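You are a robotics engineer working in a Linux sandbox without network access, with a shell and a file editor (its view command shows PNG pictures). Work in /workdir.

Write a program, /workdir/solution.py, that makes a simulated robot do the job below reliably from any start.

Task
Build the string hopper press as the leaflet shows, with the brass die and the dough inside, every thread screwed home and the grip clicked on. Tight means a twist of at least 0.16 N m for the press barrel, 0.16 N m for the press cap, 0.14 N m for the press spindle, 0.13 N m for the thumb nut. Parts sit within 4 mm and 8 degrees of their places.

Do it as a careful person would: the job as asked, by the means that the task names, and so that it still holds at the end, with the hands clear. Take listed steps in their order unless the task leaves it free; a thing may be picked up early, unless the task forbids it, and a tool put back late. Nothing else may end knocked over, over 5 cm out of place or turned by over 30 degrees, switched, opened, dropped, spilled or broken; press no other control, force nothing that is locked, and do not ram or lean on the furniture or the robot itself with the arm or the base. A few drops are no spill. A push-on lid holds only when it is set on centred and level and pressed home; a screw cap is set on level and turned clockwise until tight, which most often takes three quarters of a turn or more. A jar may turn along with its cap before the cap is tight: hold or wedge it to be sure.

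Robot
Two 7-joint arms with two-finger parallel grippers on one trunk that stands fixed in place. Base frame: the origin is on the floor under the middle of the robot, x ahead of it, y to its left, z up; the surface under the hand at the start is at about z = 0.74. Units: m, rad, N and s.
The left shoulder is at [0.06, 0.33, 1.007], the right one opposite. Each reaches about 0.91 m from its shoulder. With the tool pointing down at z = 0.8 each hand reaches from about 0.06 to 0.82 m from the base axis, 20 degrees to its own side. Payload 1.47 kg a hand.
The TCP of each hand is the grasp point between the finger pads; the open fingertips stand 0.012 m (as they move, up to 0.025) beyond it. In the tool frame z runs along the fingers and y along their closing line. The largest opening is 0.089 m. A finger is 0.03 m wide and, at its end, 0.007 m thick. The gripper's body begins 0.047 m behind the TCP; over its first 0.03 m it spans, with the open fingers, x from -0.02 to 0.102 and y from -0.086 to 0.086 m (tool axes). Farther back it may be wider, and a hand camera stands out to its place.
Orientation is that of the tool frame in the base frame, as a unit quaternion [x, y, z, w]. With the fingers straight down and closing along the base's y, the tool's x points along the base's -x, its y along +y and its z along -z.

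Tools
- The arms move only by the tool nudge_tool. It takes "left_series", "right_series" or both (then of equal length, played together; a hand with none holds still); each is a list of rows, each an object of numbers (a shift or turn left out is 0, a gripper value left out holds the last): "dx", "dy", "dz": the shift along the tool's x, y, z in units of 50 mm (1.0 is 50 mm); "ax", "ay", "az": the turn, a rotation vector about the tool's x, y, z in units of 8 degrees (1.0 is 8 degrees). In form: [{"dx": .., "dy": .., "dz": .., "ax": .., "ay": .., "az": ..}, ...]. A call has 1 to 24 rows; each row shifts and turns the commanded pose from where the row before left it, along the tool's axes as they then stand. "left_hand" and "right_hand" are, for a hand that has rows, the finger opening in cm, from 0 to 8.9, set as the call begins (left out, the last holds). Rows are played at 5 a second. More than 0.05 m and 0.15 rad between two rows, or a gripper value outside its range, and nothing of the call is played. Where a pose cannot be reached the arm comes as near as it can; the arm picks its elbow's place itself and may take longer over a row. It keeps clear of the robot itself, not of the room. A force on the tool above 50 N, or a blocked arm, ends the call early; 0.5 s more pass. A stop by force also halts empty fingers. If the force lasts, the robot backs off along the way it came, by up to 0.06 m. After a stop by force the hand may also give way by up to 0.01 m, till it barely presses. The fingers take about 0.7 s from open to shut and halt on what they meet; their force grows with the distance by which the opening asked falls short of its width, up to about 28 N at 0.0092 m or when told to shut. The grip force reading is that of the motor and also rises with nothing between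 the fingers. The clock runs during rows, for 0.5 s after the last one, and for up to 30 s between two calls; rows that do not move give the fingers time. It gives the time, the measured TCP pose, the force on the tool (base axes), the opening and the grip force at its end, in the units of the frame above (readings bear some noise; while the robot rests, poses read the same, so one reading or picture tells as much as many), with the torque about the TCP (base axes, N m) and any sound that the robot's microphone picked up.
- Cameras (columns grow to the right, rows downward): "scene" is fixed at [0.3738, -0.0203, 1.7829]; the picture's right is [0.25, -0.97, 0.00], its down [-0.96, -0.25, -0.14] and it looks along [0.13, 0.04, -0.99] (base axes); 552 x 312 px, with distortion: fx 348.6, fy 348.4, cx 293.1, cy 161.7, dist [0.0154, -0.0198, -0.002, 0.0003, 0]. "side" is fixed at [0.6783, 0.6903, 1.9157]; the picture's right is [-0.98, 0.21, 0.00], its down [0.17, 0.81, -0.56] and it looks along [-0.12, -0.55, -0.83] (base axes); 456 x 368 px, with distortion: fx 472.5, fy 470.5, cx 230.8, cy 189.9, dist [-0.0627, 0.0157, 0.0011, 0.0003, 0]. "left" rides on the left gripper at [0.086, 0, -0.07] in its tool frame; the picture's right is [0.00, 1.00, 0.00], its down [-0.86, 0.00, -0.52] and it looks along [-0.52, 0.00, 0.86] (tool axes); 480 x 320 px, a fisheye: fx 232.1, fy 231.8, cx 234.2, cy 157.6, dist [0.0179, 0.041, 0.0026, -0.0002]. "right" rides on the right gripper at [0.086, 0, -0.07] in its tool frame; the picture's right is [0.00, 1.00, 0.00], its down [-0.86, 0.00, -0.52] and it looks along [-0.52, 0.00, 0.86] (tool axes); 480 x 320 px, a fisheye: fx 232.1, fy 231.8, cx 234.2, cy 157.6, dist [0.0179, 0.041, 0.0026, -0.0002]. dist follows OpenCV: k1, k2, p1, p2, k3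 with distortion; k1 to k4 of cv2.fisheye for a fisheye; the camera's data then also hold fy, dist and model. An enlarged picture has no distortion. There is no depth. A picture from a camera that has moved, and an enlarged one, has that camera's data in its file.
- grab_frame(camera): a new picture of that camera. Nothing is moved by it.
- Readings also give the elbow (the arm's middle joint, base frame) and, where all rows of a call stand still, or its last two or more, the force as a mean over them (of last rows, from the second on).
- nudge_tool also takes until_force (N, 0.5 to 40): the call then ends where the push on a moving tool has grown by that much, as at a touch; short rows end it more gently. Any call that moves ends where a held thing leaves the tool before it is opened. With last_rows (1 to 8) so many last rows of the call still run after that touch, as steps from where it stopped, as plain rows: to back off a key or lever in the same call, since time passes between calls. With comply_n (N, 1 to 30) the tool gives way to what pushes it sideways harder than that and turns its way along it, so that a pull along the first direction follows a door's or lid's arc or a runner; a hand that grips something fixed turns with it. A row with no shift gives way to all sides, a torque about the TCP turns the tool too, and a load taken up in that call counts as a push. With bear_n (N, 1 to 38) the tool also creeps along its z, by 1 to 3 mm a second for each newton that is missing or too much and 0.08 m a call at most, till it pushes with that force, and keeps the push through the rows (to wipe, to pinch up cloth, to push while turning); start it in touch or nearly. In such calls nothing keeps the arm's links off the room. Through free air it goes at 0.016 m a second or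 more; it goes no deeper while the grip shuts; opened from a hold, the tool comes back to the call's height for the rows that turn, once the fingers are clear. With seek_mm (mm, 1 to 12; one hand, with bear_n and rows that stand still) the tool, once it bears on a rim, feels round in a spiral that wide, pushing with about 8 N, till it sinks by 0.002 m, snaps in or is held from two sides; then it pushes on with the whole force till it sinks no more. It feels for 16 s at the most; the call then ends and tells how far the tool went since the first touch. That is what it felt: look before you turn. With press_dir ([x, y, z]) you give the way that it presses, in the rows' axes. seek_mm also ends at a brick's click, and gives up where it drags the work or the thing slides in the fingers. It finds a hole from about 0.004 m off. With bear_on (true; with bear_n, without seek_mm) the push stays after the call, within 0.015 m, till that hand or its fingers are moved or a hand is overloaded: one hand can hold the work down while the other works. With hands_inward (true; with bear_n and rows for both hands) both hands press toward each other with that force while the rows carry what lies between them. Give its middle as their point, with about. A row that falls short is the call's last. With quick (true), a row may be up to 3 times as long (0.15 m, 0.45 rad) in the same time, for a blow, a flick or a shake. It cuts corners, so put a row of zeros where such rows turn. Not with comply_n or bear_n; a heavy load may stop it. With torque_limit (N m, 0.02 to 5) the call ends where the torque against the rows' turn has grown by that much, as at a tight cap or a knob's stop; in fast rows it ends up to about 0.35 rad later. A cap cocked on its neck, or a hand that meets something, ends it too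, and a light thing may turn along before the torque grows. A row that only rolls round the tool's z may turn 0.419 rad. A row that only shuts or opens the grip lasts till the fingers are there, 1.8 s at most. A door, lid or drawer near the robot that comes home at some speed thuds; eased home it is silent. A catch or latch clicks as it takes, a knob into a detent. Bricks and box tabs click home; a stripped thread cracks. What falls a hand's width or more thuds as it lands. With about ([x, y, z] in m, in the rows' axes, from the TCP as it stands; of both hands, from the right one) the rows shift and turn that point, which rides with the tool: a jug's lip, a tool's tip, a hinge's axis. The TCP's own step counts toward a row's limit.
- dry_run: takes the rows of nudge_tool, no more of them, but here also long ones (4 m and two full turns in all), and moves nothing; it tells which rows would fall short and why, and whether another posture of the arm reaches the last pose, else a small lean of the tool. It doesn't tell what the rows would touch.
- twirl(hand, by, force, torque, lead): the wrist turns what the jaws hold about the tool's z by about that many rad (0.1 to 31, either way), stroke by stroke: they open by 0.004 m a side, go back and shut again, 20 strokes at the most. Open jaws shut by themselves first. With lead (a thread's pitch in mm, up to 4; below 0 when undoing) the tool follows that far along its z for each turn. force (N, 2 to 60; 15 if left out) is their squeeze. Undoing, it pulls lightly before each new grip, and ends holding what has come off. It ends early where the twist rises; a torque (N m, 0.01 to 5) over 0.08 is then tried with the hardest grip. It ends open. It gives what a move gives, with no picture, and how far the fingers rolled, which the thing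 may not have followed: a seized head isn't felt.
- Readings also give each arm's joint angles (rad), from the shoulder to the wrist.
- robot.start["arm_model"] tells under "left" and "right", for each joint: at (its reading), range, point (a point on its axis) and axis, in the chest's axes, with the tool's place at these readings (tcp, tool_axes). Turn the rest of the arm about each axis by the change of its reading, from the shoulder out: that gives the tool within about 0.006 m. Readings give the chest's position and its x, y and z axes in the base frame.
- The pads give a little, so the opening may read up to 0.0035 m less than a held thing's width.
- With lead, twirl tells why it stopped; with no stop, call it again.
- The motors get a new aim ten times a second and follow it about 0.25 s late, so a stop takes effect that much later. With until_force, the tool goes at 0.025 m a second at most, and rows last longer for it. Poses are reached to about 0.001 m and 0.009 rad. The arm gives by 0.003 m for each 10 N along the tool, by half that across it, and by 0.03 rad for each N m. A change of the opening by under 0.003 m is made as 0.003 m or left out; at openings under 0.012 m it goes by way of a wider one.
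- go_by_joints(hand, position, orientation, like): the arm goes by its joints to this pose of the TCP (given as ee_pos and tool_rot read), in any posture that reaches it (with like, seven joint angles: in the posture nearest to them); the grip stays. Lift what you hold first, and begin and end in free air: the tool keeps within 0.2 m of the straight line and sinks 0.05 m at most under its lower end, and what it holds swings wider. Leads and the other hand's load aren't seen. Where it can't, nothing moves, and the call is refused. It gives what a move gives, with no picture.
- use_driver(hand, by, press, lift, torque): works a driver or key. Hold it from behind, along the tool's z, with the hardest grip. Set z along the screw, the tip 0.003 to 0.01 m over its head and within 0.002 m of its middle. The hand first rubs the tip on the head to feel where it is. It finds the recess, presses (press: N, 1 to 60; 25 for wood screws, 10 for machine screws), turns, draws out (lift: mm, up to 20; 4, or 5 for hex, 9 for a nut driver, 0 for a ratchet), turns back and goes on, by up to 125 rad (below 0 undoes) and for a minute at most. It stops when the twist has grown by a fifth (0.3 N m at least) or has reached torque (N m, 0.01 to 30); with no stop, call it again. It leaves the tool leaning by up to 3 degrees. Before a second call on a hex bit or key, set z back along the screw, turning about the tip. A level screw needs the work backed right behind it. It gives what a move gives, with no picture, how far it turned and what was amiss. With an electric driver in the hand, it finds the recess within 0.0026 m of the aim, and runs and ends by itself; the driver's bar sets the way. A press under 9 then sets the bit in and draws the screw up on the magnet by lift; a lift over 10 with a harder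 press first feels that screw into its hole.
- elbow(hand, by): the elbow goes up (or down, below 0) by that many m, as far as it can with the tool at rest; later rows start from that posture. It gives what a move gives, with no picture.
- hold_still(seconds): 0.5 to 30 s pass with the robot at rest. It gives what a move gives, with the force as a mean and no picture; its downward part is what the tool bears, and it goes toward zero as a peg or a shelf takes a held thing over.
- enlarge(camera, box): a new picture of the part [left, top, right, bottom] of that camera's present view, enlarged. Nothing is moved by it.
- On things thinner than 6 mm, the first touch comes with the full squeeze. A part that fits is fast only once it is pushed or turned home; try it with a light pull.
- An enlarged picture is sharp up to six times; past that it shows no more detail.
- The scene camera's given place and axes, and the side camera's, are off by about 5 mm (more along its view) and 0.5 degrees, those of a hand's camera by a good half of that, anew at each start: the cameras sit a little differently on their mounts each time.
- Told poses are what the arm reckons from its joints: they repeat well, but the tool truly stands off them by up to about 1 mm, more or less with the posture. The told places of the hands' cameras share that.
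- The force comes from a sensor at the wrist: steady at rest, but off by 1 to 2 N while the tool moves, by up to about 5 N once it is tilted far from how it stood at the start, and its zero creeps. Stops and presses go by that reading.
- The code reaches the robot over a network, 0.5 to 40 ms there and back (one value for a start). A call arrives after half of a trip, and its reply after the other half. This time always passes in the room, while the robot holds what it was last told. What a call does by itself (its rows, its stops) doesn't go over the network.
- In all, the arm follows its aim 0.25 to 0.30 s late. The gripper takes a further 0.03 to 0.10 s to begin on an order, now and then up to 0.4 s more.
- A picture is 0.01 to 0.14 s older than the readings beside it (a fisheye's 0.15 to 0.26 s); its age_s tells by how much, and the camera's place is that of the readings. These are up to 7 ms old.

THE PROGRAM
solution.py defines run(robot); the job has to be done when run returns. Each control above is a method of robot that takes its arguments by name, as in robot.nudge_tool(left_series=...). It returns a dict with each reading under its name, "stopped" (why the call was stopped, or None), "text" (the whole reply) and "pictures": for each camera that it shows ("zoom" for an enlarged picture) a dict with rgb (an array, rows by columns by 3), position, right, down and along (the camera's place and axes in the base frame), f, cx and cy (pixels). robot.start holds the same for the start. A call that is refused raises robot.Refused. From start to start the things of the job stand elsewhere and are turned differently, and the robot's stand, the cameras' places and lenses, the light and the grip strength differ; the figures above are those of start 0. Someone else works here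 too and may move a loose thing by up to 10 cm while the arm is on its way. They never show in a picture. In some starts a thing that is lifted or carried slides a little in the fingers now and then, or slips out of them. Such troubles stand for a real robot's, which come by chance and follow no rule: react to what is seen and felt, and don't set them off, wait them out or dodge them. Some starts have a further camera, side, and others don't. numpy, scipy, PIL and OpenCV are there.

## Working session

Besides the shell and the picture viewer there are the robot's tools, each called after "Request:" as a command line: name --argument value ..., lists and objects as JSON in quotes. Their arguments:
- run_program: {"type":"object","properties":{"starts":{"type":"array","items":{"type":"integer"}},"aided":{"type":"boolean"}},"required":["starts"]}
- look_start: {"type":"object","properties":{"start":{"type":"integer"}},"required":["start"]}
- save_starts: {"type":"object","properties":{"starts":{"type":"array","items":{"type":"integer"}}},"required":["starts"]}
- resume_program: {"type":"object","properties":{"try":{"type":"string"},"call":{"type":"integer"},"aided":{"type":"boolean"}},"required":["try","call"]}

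Start 0 reads:
t: 0.0
left_ee_pos: [0.44, 0.1451, 1.0191]
left_tool_rot: [-0.002, 1.0, 0.0, 0.0]
left_contact_force: [0.0, 0.0, 0.0]
left_moment: [0.0, 0.0, 0.0]
left_gripper_width: 0.0888
left_grip_force: 0.1
left_joint angles: [0.698, -0.19, -0.227, 2.089, -0.045, 1.239, -2.648]
left_elbow: [0.0639, 0.3419, 1.304]
right_ee_pos: [0.361, -0.152, 1.1043]
right_tool_rot: [-0.001, 1.0, -0.001, 0.001]
right_contact_force: [0.0, 0.0, 0.0]
right_moment: [0.0, 0.0, 0.0]
right_gripper_width: 0.0888
right_grip_force: 0.0
right_joint angles: [1.136, -0.485, -0.445, 2.054, -0.204, 1.532, -2.398]
right_elbow: [0.041, -0.4251, 1.288]
chest position: [-0.0, 0.0001, 1.007]
chest axes: [[1.0, 0.0, 0.0], [0.0, 1.0, 0.0], [0.0, 0.0, 1.0]]
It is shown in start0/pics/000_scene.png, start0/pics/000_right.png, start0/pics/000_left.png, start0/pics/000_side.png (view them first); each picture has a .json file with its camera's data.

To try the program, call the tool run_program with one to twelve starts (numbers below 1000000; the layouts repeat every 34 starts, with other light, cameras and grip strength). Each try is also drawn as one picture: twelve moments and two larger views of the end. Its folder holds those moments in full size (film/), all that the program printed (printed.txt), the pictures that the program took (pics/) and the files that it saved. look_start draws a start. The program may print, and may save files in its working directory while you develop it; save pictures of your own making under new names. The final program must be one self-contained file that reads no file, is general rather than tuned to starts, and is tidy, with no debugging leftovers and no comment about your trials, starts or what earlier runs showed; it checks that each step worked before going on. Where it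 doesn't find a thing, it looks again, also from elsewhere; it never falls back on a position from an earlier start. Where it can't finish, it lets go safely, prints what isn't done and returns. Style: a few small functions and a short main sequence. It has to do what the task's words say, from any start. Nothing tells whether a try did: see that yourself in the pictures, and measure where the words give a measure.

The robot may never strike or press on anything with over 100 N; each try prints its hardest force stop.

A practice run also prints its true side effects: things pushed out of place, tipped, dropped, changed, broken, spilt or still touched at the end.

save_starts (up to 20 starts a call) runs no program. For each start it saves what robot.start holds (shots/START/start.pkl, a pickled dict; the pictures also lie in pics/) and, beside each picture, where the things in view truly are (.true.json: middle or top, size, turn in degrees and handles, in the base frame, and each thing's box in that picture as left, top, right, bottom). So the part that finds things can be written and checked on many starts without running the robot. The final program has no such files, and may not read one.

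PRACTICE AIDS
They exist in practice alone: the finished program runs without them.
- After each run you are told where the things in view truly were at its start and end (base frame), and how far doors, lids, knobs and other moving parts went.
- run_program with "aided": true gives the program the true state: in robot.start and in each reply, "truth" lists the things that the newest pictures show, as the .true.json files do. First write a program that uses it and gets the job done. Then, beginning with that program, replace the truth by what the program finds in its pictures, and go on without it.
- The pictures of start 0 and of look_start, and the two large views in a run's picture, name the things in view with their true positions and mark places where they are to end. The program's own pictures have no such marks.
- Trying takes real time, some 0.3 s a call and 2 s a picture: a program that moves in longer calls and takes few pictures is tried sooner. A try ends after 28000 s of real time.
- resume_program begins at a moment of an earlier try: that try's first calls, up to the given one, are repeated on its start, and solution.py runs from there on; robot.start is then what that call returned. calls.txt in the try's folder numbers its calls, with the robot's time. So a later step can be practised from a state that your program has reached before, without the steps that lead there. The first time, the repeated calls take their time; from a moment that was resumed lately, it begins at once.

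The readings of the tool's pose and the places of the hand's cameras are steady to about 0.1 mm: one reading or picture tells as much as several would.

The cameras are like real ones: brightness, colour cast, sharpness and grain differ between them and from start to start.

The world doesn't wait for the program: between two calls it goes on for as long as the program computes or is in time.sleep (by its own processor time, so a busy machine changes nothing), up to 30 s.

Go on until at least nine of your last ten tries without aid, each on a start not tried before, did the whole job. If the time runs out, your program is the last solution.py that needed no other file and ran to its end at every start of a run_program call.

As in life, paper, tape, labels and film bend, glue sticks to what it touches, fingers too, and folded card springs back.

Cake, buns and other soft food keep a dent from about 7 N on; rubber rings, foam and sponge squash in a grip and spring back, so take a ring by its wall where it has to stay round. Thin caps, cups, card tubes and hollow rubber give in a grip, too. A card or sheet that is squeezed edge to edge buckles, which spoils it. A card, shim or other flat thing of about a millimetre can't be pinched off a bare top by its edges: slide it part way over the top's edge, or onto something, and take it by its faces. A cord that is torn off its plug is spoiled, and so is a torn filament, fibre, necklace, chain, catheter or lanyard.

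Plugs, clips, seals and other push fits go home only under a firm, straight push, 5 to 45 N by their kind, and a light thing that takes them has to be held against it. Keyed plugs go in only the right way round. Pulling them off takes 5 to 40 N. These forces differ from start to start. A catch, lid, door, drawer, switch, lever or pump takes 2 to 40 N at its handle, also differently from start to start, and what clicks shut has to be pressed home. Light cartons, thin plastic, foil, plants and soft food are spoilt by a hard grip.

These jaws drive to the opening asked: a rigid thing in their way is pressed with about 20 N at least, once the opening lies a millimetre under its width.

```bash
cd /workdir; ls -laR . | head -50; cat start0/pics/*.json; nproc; free -g; python3 -c "import numpy, scipy, cv2, PIL; print(numpy.__version__, scipy.__version__, cv2.__version__, PIL.__version__)"; python3 --version
```

```text
.:
total 16
drwxr-xr-x  4 agent agent 4096 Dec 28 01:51 .
drwxr-xr-x 22 root  root  4096 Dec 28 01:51 ..
drwxr-xr-x  2 agent agent 4096 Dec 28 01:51 pics
drwxr-xr-x  3 agent agent 4096 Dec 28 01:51 start0

./pics:
total 8
drwxr-xr-x 2 agent agent 4096 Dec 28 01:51 .
drwxr-xr-x 4 agent agent 4096 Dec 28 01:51 ..

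./start0:
total 12
drwxr-xr-x 3 agent agent 4096 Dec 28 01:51 .
drwxr-xr-x 4 agent agent 4096 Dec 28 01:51 ..
drwxr-xr-x 2 agent agent 4096 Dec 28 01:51 pics

./start0/pics:
total 984
drwxr-xr-x 2 agent agent   4096 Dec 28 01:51 .
drwxr-xr-x 3 agent agent   4096 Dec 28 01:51 ..
-rw-r--r-- 1 agent agent    270 Jan  1  1970 000_left.json
-rw-r--r-- 1 agent agent 231869 Jan  1  1970 000_left.png
-rw-r--r-- 1 agent agent    269 Jan  1  1970 000_right.json
-rw-r--r-- 1 agent agent 231363 Jan  1  1970 000_right.png
-rw-r--r-- 1 agent agent    277 Jan  1  1970 000_scene.json
-rw-r--r-- 1 agent agent 258167 Jan  1  1970 000_scene.png
-rw-r--r-- 1 agent agent    275 Jan  1  1970 000_side.json
-rw-r--r-- 1 agent agent 252057 Jan  1  1970 000_side.png
{"position": [0.3554, 0.1443, 1.0886], "right": [-0.0037, 1.0, 0.0009], "down": [0.8569, 0.0027, 0.5155], "along": [0.5155, 0.0027, -0.8569], "f": 232.1, "cx": 234.2, "cy": 157.6, "fy": 231.8, "dist": [0.0179, 0.041, 0.0026, -0.0002], "model": "fisheye", "age_s": 0.227}{"position": [0.2752, -0.1516, 1.1739], "right": [-0.0022, 1.0, -0.0014], "down": [0.856, 0.0026, 0.517], "along": [0.517, -0.0001, -0.856], "f": 232.1, "cx": 234.2, "cy": 157.6, "fy": 231.8, "dist": [0.0179, 0.041, 0.0026, -0.0002], "model": "fisheye", "age_s": 0.229}{"position": [0.3738, -0.0203, 1.7829], "right": [0.2545, -0.9671, 0.0], "down": [-0.9578, -0.2521, -0.1384], "along": [0.1338, 0.0352, -0.9904], "f": 348.6, "cx": 293.1, "cy": 161.7, "fy": 348.4, "dist": [0.0154, -0.0198, -0.002, 0.0003, 0], "model": "radial", "age_s": 0.029}{"position": [0.6783, 0.6903, 1.9157], "right": [-0.9779, 0.209, 0.0], "down": [0.1735, 0.8118, -0.5576], "along": [-0.1165, -0.5453, -0.8301], "f": 472.5, "cx": 230.8, "cy": 189.9, "fy": 470.5, "dist": [-0.0627, 0.0157, 0.0011, 0.0003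, 0], "model": "radial", "age_s": 0.027}2
               total        used        free      shared  buff/cache   available
Mem:               3           0           3           0           0           3
Swap:              0           0           0
2.3.5 1.16.1 4.12.0 12.3.0
Python 3.13.15
```

View /workdir/start0/pics/000_scene.png

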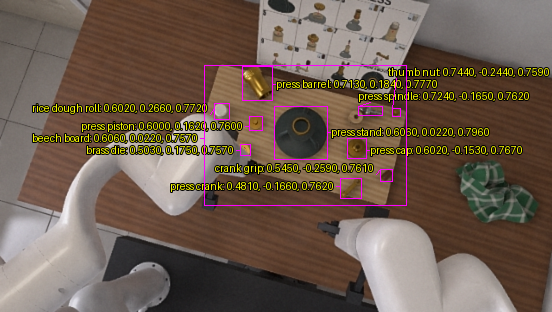

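View /workdir/start0/pics/000_side.png

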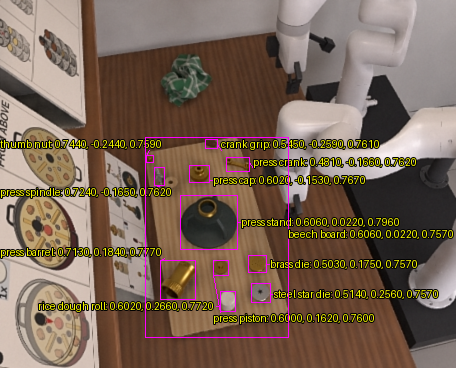

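View /workdir/start0/pics/000_left.png

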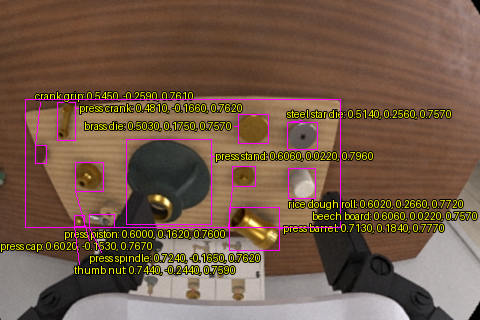

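View /workdir/start0/pics/000_right.png

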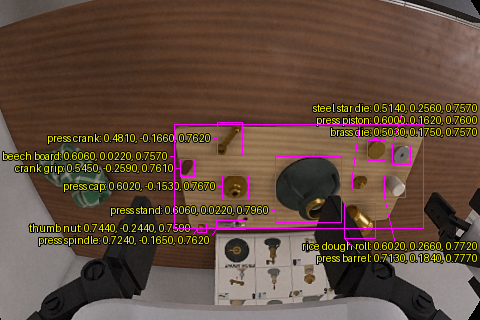

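Request:
save_starts --starts '[0,1,2,3,4,5,6,7,8,9,10,11,12,13,14,15,16,17,18,19]'

```text
shots/0: start.pkl, pics/000_scene.true.json, pics/000_right.true.json, pics/000_left.true.json, pics/000_side.true.json
shots/1: start.pkl, pics/000_scene.true.json, pics/000_right.true.json, pics/000_left.true.json, pics/000_side.true.json
shots/2: start.pkl, pics/000_scene.true.json, pics/000_right.true.json, pics/000_left.true.json, pics/000_side.true.json
shots/3: start.pkl, pics/000_scene.true.json, pics/000_right.true.json, pics/000_left.true.json, pics/000_side.true.json
shots/4: start.pkl, pics/000_scene.true.json, pics/000_right.true.json, pics/000_left.true.json, pics/000_side.true.json
shots/5: start.pkl, pics/000_scene.true.json, pics/000_right.true.json, pics/000_left.true.json, pics/000_side.true.json
shots/6: start.pkl, pics/000_scene.true.json, pics/000_right.true.json, pics/000_left.true.json, pics/000_side.true.json
shots/7: start.pkl, pics/000_scene.true.json, pics/000_right.true.json, pics/000_left.true.json, pics/000_side.true.json
shots/8: start.pkl, pics/000_scene.true.json, pics/000_right.true.json, pics/000_left.true.json, pics/000_side.true.json
shots/9: start.pkl, pics/000_scene.true.json, pics/000_right.true.json, pics/000_left.true.json, pics/000_side.true.json
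shots/10: start.pkl, pics/000_scene.true.json, pics/000_right.true.json, pics/000_left.true.json, pics/000_side.true.json
shots/11: start.pkl, pics/000_scene.true.json, pics/000_right.true.json, pics/000_left.true.json, pics/000_side.true.json
shots/12: start.pkl, pics/000_scene.true.json, pics/000_right.true.json, pics/000_left.true.json, pics/000_side.true.json
shots/13: start.pkl, pics/000_scene.true.json, pics/000_right.true.json, pics/000_left.true.json, pics/000_side.true.json
shots/14: start.pkl, pics/000_scene.true.json, pics/000_right.true.json, pics/000_left.true.json, pics/000_side.true.json
shots/15: start.pkl, pics/000_scene.true.json, pics/000_right.true.json, pics/000_left.true.json, pics/000_side.true.json
shots/16: start.pkl, pics/000_scene.true.json, pics/000_right.true.json, pics/000_left.true.json, pics/000_side.true.json
shots/17: start.pkl, pics/000_scene.true.json, pics/000_right.true.json, pics/000_left.true.json, pics/000_side.true.json
shots/18: start.pkl, pics/000_scene.true.json, pics/000_right.true.json, pics/000_left.true.json, pics/000_side.true.json
shots/19: start.pkl, pics/000_scene.true.json, pics/000_right.true.json, pics/000_left.true.json, pics/000_side.true.json
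```

```bash
cd /workdir; ls shots shots/0 shots/0/pics; cat shots/0/pics/*scene*.true.json
```

```text
shots:
0
1
10
11
12
13
14
15
16
17
18
19
2
3
4
5
6
7
8
9

shots/0:
pics
start.pkl

shots/0/pics:
000_left.json
000_left.png
000_left.true.json
000_right.json
000_right.png
000_right.true.json
000_scene.json
000_scene.png
000_scene.true.json
000_side.json
000_side.png
000_side.true.json
{"time_s": 0.0, "things": [{"name": "press stand", "centre": [0.606, 0.022, 0.796], "size": [0.16, 0.16, 0.092], "yaw": -90.0, "tilt": 0, "foot_top_z": [0.75, 0.842], "box": [274, 106, 327, 159]}, {"name": "brass die", "centre": [0.503, 0.175, 0.757], "size": [0.048, 0.048, 0.014], "yaw": -94.0, "tilt": 0, "foot_top_z": [0.75, 0.764], "box": [240, 144, 250, 155]}, {"name": "rice dough roll", "centre": [0.602, 0.266, 0.772], "size": [0.04, 0.04, 0.044], "yaw": -152.0, "tilt": 0, "foot_top_z": [0.75, 0.794], "box": [214, 103, 229, 119]}, {"name": "press piston", "centre": [0.6, 0.162, 0.76], "size": [0.041, 0.041, 0.02], "yaw": 90.0, "tilt": 0, "foot_top_z": [0.75, 0.77], "box": [249, 116, 262, 130]}, {"name": "press crank", "centre": [0.481, -0.166, 0.762], "size": [0.078, 0.021, 0.024], "yaw": 147.0, "tilt": 0, "foot_top_z": [0.75, 0.774], "box": [340, 178, 361, 198]}, {"name": "press barrel", "centre": [0.713, 0.184, 0.777], "size": [0.058, 0.058, 0.085], "yaw": -131.0, "tilt": 94, "foot_top_z": [0.745, 0.809], "box": [242, 66, 272, 100]}, {"name": "press cap", "centre": [0.602, -0.153, 0.767], "size": [0.058, 0.058, 0.034], "yaw": 40.0, "tilt": 0, "foot_top_z": [0.75, 0.784], "box": [347, 138, 366, 158]}, {"name": "press spindle", "centre": [0.724, -0.165, 0.762], "size": [0.025, 0.025, 0.076], "yaw": -84.0, "tilt": 80, "foot_top_z": [0.743, 0.781], "box": [358, 106, 382, 115]}, {"name":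 "thumb nut", "centre": [0.744, -0.244, 0.759], "size": [0.022, 0.021, 0.018], "yaw": 27.0, "tilt": 0, "foot_top_z": [0.75, 0.768], "box": [392, 108, 400, 116]}, {"name": "crank grip", "centre": [0.545, -0.259, 0.761], "size": [0.023, 0.023, 0.034], "yaw": -31.0, "tilt": 88, "foot_top_z": [0.749, 0.773], "box": [380, 169, 392, 181]}, {"name": "steel star die", "centre": [0.514, 0.256, 0.757], "size": [0.048, 0.048, 0.014], "yaw": 90.0, "tilt": 0, "foot_top_z": [0.75, 0.764]}, {"name": "beech board", "centre": [0.606, 0.022, 0.757], "size": [0.6, 0.3, 0.034], "yaw": -90.0, "tilt": 0, "foot_top_z": [0.74, 0.774], "box": [204, 65, 406, 205]}]}
```

```bash
cd /workdir; mkdir -p dev; cat > dev/montage.py <<'E'
import sys, pickle, numpy as np, cv2
from PIL import Image
def mont(files,out,cols,scale=1):
    ims=[np.array(Image.open(f).convert('RGB')) for f in files]
    ims=[cv2.resize(i,None,fx=scale,fy=scale,interpolation=cv2.INTER_CUBIC) for i in ims]
    h=max(i.shape[0] for i in ims); w=max(i.shape[1] for i in ims)
    rows=(len(ims)+cols-1)//cols
    M=np.zeros((rows*h,cols*w,3),np.uint8)
    for k,i in enumerate(ims):
        M[k//cols*h:k//cols*h+i.shape[0],k%cols*w:k%cols*w+i.shape[1]]=i
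    Image.fromarray(M).save(out)
if __name__=='__main__':
    mont(sys.argv[4:],sys.argv[1],int(sys.argv[2]),float(sys.argv[3]))
E
python3 dev/montage.py dev/m.png 3 1 $(for i in 0 1 2 3 4 5 6 7 8 9 10 11; do echo shots/$i/pics/000_scene.png; done)
python3 - <<'E'
import pickle
s=pickle.load(open('/workdir/shots/0/start.pkl','rb'))
for k,v in s.items():
    if k=='pictures':
        for c,p in v.items(): print(c,{a:(b if a!='rgb' else b.shape) for a,b in p.items()})
    else: print(k,repr(v))
E
```

```text
stopped None
text 't: 0.0\nleft_ee_pos: [0.44, 0.1451, 1.0191]\nleft_tool_rot: [-0.002, 1.0, 0.0, 0.0]\nleft_contact_force: [0.0, 0.0, 0.0]\nleft_moment: [0.0, 0.0, 0.0]\nleft_gripper_width: 0.0888\nleft_grip_force: 0.1\nleft_joint angles: [0.698, -0.19, -0.227, 2.089, -0.045, 1.239, -2.648]\nleft_elbow: [0.0639, 0.3419, 1.304]\nright_ee_pos: [0.361, -0.152, 1.1043]\nright_tool_rot: [-0.001, 1.0, -0.001, 0.001]\nright_contact_force: [0.0, 0.0, 0.0]\nright_moment: [0.0, 0.0, 0.0]\nright_gripper_width: 0.0888\nright_grip_force: 0.0\nright_joint angles: [1.136, -0.485, -0.445, 2.054, -0.204, 1.532, -2.398]\nright_elbow: [0.041, -0.4251, 1.288]\nchest position: [-0.0, 0.0001, 1.007]\nchest axes: [[1.0, 0.0, 0.0], [0.0, 1.0, 0.0], [0.0, 0.0, 1.0]]'
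t 0.0
left_ee_pos [0.44, 0.1451, 1.0191]
left_tool_rot [-0.002, 1.0, 0.0, 0.0]
left_contact_force [0.0, 0.0, 0.0]
left_moment [0.0, 0.0, 0.0]
left_gripper_width 0.0888
left_grip_force 0.1
left_joint angles [0.698, -0.19, -0.227, 2.089, -0.045, 1.239, -2.648]
left_elbow [0.0639, 0.3419, 1.304]
right_ee_pos [0.361, -0.152, 1.1043]
right_tool_rot [-0.001, 1.0, -0.001, 0.001]
right_contact_force [0.0, 0.0, 0.0]
right_moment [0.0, 0.0, 0.0]
right_gripper_width 0.0888
right_grip_force 0.0
right_joint angles [1.136, -0.485, -0.445, 2.054, -0.204, 1.532, -2.398]
right_elbow [0.041, -0.4251, 1.288]
chest position [-0.0, 0.0001, 1.007]
chest axes [[1.0, 0.0, 0.0], [0.0, 1.0, 0.0], [0.0, 0.0, 1.0]]
scene {'position': array([ 0.3738, -0.0203,  1.7829]), 'right': array([ 0.2545, -0.9671,  0.    ]), 'down': array([-0.9578, -0.2521, -0.1384]), 'along': array([ 0.1338,  0.0352, -0.9904]), 'f': 348.6, 'cx': 293.1, 'cy': 161.7, 'fy': 348.4, 'dist': array([ 0.0154, -0.0198, -0.002 ,  0.0003,  0.    ]), 'model': 'radial', 'age_s': 0.029, 'rgb': (312, 552, 3)}
right {'position': array([ 0.2752, -0.1516,  1.1739]), 'right': array([-0.0022,  1.    , -0.0014]), 'down': array([0.856 , 0.0026, 0.517 ]), 'along': array([ 5.17e-01, -1.00e-04, -8.56e-01]), 'f': 232.1, 'cx': 234.2, 'cy': 157.6, 'fy': 231.8, 'dist': array([ 0.0179,  0.041 ,  0.0026, -0.0002]), 'model': 'fisheye', 'age_s': 0.229, 'rgb': (320, 480, 3)}
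left {'position': array([0.3554, 0.1443, 1.0886]), 'right': array([-3.7e-03,  1.0e+00,  9.0e-04]), 'down': array([0.8569, 0.0027, 0.5155]), 'along': array([ 0.5155,  0.0027, -0.8569]), 'f': 232.1, 'cx': 234.2, 'cy': 157.6, 'fy': 231.8, 'dist': array([ 0.0179,  0.041 ,  0.0026, -0.0002]), 'model': 'fisheye', 'age_s': 0.227, 'rgb': (320, 480, 3)}
side {'position': array([0.6783, 0.6903, 1.9157]), 'right': array([-0.9779,  0.209 ,  0.    ]), 'down': array([ 0.1735,  0.8118, -0.5576]), 'along': array([-0.1165, -0.5453, -0.8301]), 'f': 472.5, 'cx': 230.8, 'cy': 189.9, 'fy': 470.5, 'dist': array([-0.0627,  0.0157,  0.0011,  0.0003,  0.    ]), 'model': 'radial', 'age_s': 0.027, 'rgb': (368, 456, 3)}
arm_model {'left': {'at': [0.69866, -0.18972, -0.22637, 2.08846, -0.04485, 1.23918, -2.64749], 'range': [[-3.05433, 3.05433], [-2.02458, 2.05949], [-3.05433, 3.05433], [-0.05236, 3.15905], [-3.05433, 3.05433], [-1.65806, 3.10669], [-3.05433, 3.05433]], 'point': [[0.06, 0.33, 0.0], [0.06, 0.33, 0.0], [0.0177, 0.3655, 0.2877], [0.0638, 0.3422, 0.2974], [0.3732, 0.1808, 0.2588], [0.3732, 0.1808, 0.2588], [0.4402, 0.145, 0.1618]], 'axis': [[0.0, 0.0, -1.0], [0.6432, 0.7657, 0.0], [0.1443, -0.1212, -0.9821], [0.4579, 0.888, -0.0423], [-0.8337, 0.4455, 0.3263], [0.4713, 0.882, 0.0], [0.0006, -0.0003, 1.0]], 'slides': [False, False, False, False, False, False, False], 'tcp': [0.4401, 0.1451, 0.012], 'tool_axes': [[-1.0, -0.0033, 0.0006], [-0.0033, 1.0, 0.0004], [-0.0006, 0.0003, -1.0]]}, 'right': {'at': [1.13708, -0.4852, -0.44541, 2.05373, -0.20473, 1.5331, -2.39843], 'range': [[-3.05433, 3.05433], [-2.02458, 2.05949], [-3.05433, 3.05433], [-0.05236, 3.15905], [-3.05433, 3.05433], [-1.65806, 3.10669], [-3.05433, 3.05433]], 'point': [[0.06, -0.33, 0.0], [0.06, -0.33, 0.0], [0.0026, -0.454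, 0.2592], [0.0407, -0.4255, 0.2813], [0.3049, -0.2029, 0.3441], [0.3049, -0.2029, 0.3441], [0.3609, -0.1515, 0.2471]], 'axis': [[0.0, 0.0, 1.0], [-0.9074, 0.4203, 0.0], [-0.196, -0.4232, 0.8846], [-0.6587, 0.7251, 0.2009], [0.7344, 0.6777, -0.0381], [-0.6782, 0.7349, -0.0023], [0.0013, -0.0019, -1.0]], 'slides': [False, False, False, False, False, False, False], 'tcp': [0.3611, -0.1518, 0.0973], 'tool_axes': [[-1.0, -0.0021, -0.0013], [-0.0021, 1.0, -0.0019], [0.0013, -0.0019, -1.0]]}}
```

View /workdir/dev/m.png

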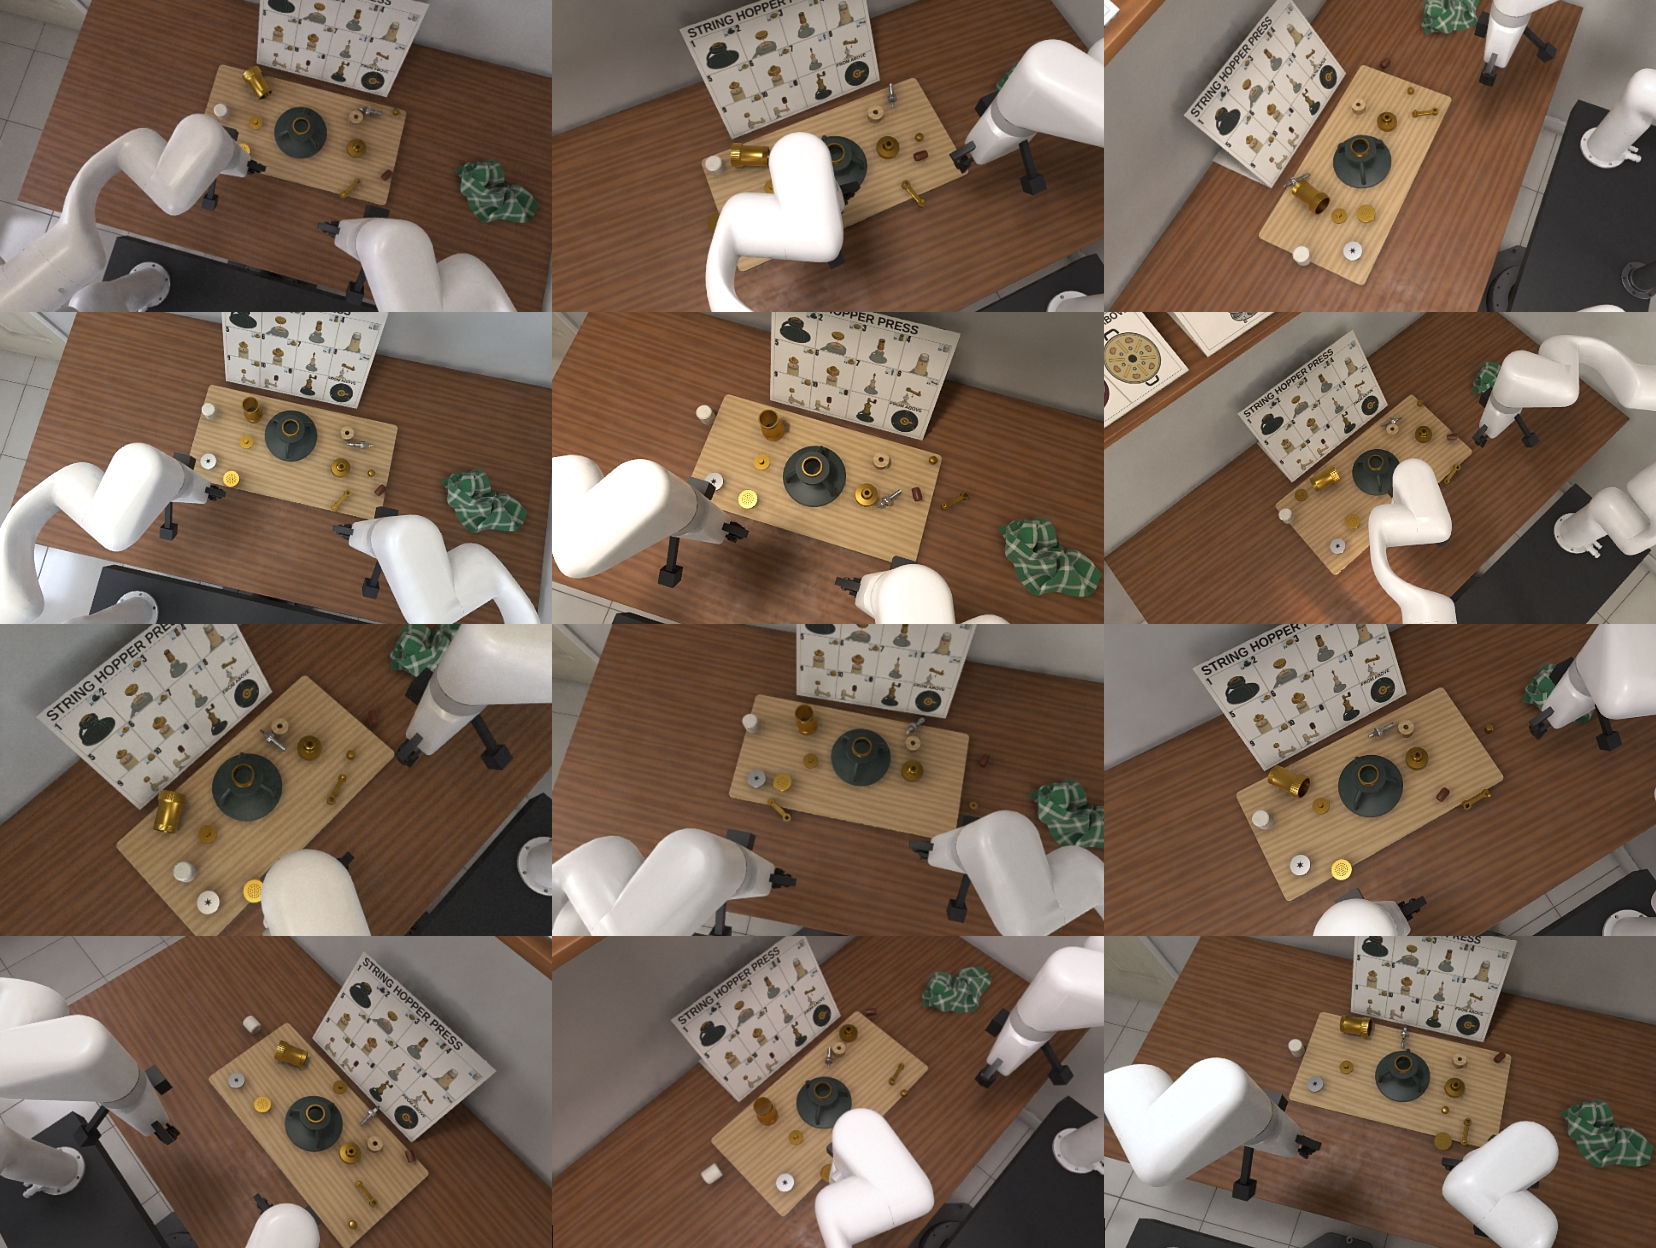

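Request:
save_starts --starts '[20,21,22,23,24,25,26,27,28,29,30,31,32,33]'

```text
shots/20: start.pkl, pics/000_scene.true.json, pics/000_right.true.json, pics/000_left.true.json, pics/000_side.true.json
shots/21: start.pkl, pics/000_scene.true.json, pics/000_right.true.json, pics/000_left.true.json, pics/000_side.true.json
shots/22: start.pkl, pics/000_scene.true.json, pics/000_right.true.json, pics/000_left.true.json, pics/000_side.true.json
shots/23: start.pkl, pics/000_scene.true.json, pics/000_right.true.json, pics/000_left.true.json, pics/000_side.true.json
shots/24: start.pkl, pics/000_scene.true.json, pics/000_right.true.json, pics/000_left.true.json, pics/000_side.true.json
shots/25: start.pkl, pics/000_scene.true.json, pics/000_right.true.json, pics/000_left.true.json, pics/000_side.true.json
shots/26: start.pkl, pics/000_scene.true.json, pics/000_right.true.json, pics/000_left.true.json, pics/000_side.true.json
shots/27: start.pkl, pics/000_scene.true.json, pics/000_right.true.json, pics/000_left.true.json, pics/000_side.true.json
shots/28: start.pkl, pics/000_scene.true.json, pics/000_right.true.json, pics/000_left.true.json, pics/000_side.true.json
shots/29: start.pkl, pics/000_scene.true.json, pics/000_right.true.json, pics/000_left.true.json, pics/000_side.true.json
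shots/30: start.pkl, pics/000_scene.true.json, pics/000_right.true.json, pics/000_left.true.json, pics/000_side.true.json
shots/31: start.pkl, pics/000_scene.true.json, pics/000_right.true.json, pics/000_left.true.json, pics/000_side.true.json
shots/32: start.pkl, pics/000_scene.true.json, pics/000_right.true.json, pics/000_left.true.json, pics/000_side.true.json
shots/33: start.pkl, pics/000_scene.true.json, pics/000_right.true.json, pics/000_left.true.json, pics/000_side.true.json
```

```bash
cd /workdir; cat > dev/truth.py <<'E'
import json,glob
def truth(s):
    d={}
    for f in glob.glob(f'/workdir/shots/{s}/pics/*.true.json'):
        for t in json.load(open(f))['things']: d.setdefault(t['name'],t)
    return d
if __name__=='__main__':
    T=[truth(s) for s in range(34)]
    names=sorted({n for t in T for n in t})
    for n in names:
        print(n, {tuple(t[n]['size']) for t in T if n in t}, {k for t in T if n in t for k in t[n]})
        print('  '+' | '.join(f"{s}:{t[n]['centre'][0]:.2f},{t[n]['centre'][1]:.2f},{t[n]['centre'][2]:.3f} y{t[n]['yaw']:.0f} t{t[n]['tilt']}" for s,t in enumerate(T) if n in t))
E
python3 dev/truth.py
```

```text
beech board {(0.6, 0.3, 0.034)} {'name', 'yaw', 'centre', 'foot_top_z', 'size', 'tilt', 'box'}
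  0:0.61,0.02,0.757 y-90 t0 | 1:0.61,0.01,0.757 y-91 t0 | 3:0.62,-0.00,0.757 y-91 t0 | 4:0.61,0.12,0.757 y-90 t0 | 5:0.61,0.00,0.757 y-90 t0 | 6:0.61,0.00,0.757 y-90 t0 | 7:0.66,0.07,0.757 y-91 t0 | 9:0.66,0.00,0.757 y-90 t0 | 10:0.66,0.05,0.757 y-90 t0 | 12:0.61,0.05,0.757 y-90 t0 | 13:0.61,0.00,0.757 y-90 t0 | 14:0.61,-0.05,0.757 y-90 t0 | 15:0.60,0.03,0.757 y-87 t0 | 16:0.61,-0.05,0.757 y-90 t0 | 18:0.66,0.10,0.757 y-90 t0 | 19:0.66,0.05,0.757 y-90 t0 | 20:0.61,0.05,0.757 y-90 t0 | 21:0.60,-0.01,0.757 y-91 t0 | 22:0.61,0.06,0.757 y-92 t0 | 24:0.61,0.00,0.757 y-90 t0 | 27:0.61,0.00,0.757 y-90 t0 | 29:0.66,0.05,0.757 y-90 t0 | 30:0.61,0.04,0.757 y-90 t0 | 31:0.66,0.01,0.757 y-91 t0 | 32:0.66,0.05,0.757 y-90 t0
brass die {(0.048, 0.048, 0.014)} {'name', 'yaw', 'centre', 'foot_top_z', 'size', 'tilt', 'box'}
  0:0.50,0.17,0.757 y-94 t0 | 1:0.59,0.32,0.754 y-172 t23 | 2:0.58,0.12,0.757 y98 t0 | 3:0.49,0.15,0.757 y-168 t0 | 4:0.51,0.26,0.757 y-152 t0 | 5:0.55,0.15,0.757 y-146 t0 | 6:0.47,0.15,0.757 y-161 t0 | 7:0.58,0.24,0.757 y-90 t0 | 8:0.52,0.16,0.757 y99 t0 | 9:0.59,0.13,0.757 y-80 t0 | 10:0.51,0.19,0.755 y-137 t30 | 11:0.55,-0.25,0.754 y-6 t22 | 12:0.54,0.19,0.757 y86 t0 | 13:0.54,0.16,0.757 y-172 t0 | 14:0.48,0.09,0.757 y166 t0 | 15:0.54,0.18,0.757 y-128 t0 | 16:0.52,0.09,0.757 y90 t0 | 17:0.58,0.09,0.757 y34 t0 | 18:0.56,0.27,0.757 y121 t0 | 19:0.60,0.19,0.757 y1 t0 | 20:0.49,0.20,0.757 y63 t0 | 21:0.53,0.16,0.757 y-53 t0 | 22:0.60,0.34,0.757 y85 t0 | 23:0.53,0.20,0.757 y-55 t0 | 24:0.52,0.14,0.757 y90 t0 | 25:0.63,0.08,0.757 y-10 t0 | 26:0.48,0.19,0.757 y24 t0 | 27:0.51,0.17,0.757 y104 t0 | 28:0.55,0.08,0.757 y-100 t0 | 29:0.57,0.19,0.757 y90 t0 | 30:0.48,0.20,0.757 y51 t0 | 31:0.50,0.16,0.753 y58 t21 | 32:0.64,0.35,0.757 y180 t0 | 33:0.49,0.12,0.757 y-123 t0
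crank grip {(0.023, 0.023, 0.034)} {'name', 'yaw', 'centre', 'foot_top_z', 'size', 'tilt', 'box'}
  0:0.55,-0.26,0.761 y-31 t88 | 1:0.54,-0.20,0.761 y-93 t88 | 2:0.74,-0.34,0.751 y-21 t88 | 3:0.55,-0.28,0.761 y147 t88 | 4:0.64,-0.14,0.761 y28 t88 | 5:0.55,-0.28,0.761 y-24 t88 | 6:0.56,-0.33,0.751 y43 t88 | 7:0.74,-0.28,0.751 y96 t88 | 8:0.55,-0.14,0.761 y110 t88 | 9:0.80,-0.23,0.761 y-115 t88 | 10:0.78,-0.27,0.751 y143 t88 | 11:0.84,-0.36,0.761 y-35 t88 | 12:0.69,-0.20,0.761 y-64 t88 | 13:0.63,-0.23,0.761 y111 t88 | 14:0.58,-0.34,0.761 y-174 t87 | 15:0.61,-0.26,0.761 y117 t88 | 16:0.68,-0.39,0.751 y-93 t88 | 17:0.68,-0.38,0.751 y-133 t88 | 18:0.81,-0.15,0.761 y-138 t88 | 19:0.71,-0.28,0.751 y-74 t88 | 20:0.49,-0.14,0.761 y144 t88 | 21:0.50,-0.14,0.761 y177 t88 | 22:0.72,-0.19,0.761 y93 t88 | 23:0.77,-0.30,0.751 y116 t88 | 24:0.70,-0.33,0.751 y135 t88 | 25:0.52,-0.21,0.761 y8 t88 | 26:0.54,-0.14,0.761 y-128 t88 | 27:0.73,-0.22,0.761 y96 t88 | 28:0.56,-0.28,0.761 y-37 t88 | 29:0.75,-0.21,0.761 y-27 t88 | 30:0.62,-0.20,0.761 y122 t88 | 31:0.51,-0.20,0.761 y2 t88 | 32:0.62,-0.15,0.761 y151 t88 | 33:0.68,-0.37,0.751 y-71 t88Traceback (most recent call last):
  File "/workdir/dev/truth.py", line 11, in <module>
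    print(n, {tuple(t[n]['size']) for t in T if n in t}, {k for t in T if n in t for k in t[n]})
                    ~~~~^^^^^^^^
KeyError: 'size'
```

```bash
cd /workdir; cat > solution.py <<'E'
import numpy as np
from PIL import Image
def run(robot):
    r=robot.enlarge(camera='scene',box=[250,0,430,100])
    print(r['text']); print({k:(v if k!='rgb' else v.shape) for k,v in r['pictures']['zoom'].items()})
    for b in ([120,0,240,80],[220,0,340,80],[130,60,250,140],[220,40,340,120]):
        r=robot.enlarge(camera='scene',box=b)
E
```

```text
(no output)
```

Request:
run_program --starts '[1]'

```text
start 1: the program ran to its end; ended at 0 s after 5 calls; force stops 0; side effects: none; picture: runs/003_start1/film.png
truly, at the start (base frame, m): press stand middle [0.609, 0.005, 0.796], turned -91.0 degrees; brass die middle [0.592, 0.315, 0.754], turned -172.0 degrees; rice dough roll middle [0.722, 0.271, 0.772], turned -128.0 degrees; press piston middle [0.62, 0.165, 0.76], turned 161.0 degrees; press crank middle [0.465, -0.138, 0.762], turned -167.0 degrees; press barrel middle [0.71, 0.184, 0.777], turned -115.0 degrees; press cap middle [0.598, -0.135, 0.767], turned 89.0 degrees; press spindle middle [0.723, -0.208, 0.762], turned -23.0 degrees; thumb nut middle [0.591, -0.22, 0.759], turned -161.0 degrees; crank grip middle [0.544, -0.198, 0.761], turned -93.0 degrees; steel star die middle [0.522, 0.241, 0.757], turned 89.0 degrees; beech board middle [0.609, 0.005, 0.757], turned -91.0 degrees
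truly, at the end (base frame, m): press stand middle [0.609, 0.005, 0.796], turned -91.0 degrees; brass die middle [0.592, 0.315, 0.754], turned -172.0 degrees; rice dough roll middle [0.722, 0.271, 0.772], turned -128.0 degrees; press piston middle [0.62, 0.165, 0.76], turned 161.0 degrees; press crank middle [0.465, -0.138, 0.762], turned -167.0 degrees; press barrel middle [0.71, 0.184, 0.777], turned -115.0 degrees; press cap middle [0.598, -0.135, 0.767], turned 89.0 degrees; press spindle middle [0.723, -0.208, 0.762], turned -23.0 degrees; thumb nut middle [0.591, -0.22, 0.759], turned -161.0 degrees; crank grip middle [0.544, -0.198, 0.761], turned -93.0 degrees; steel star die middle [0.522, 0.241, 0.757], turned 89.0 degrees; beech board middle [0.609, 0.005, 0.757], turned -91.0 degrees
3.07 times; it has an f, cx and cy of its own
{'position': array([0.261 , 0.1508, 1.7716]), 'right': array([-0.4143, -0.9102,  0.    ]), 'down': array([-0.8496,  0.3867, -0.3586]), 'along': array([ 0.3264, -0.1486, -0.9335]), 'f': 1357.2, 'cx': 132.3, 'cy': 499.2, 'age_s': 0.061, 'rgb': (315, 552, 3)}
```

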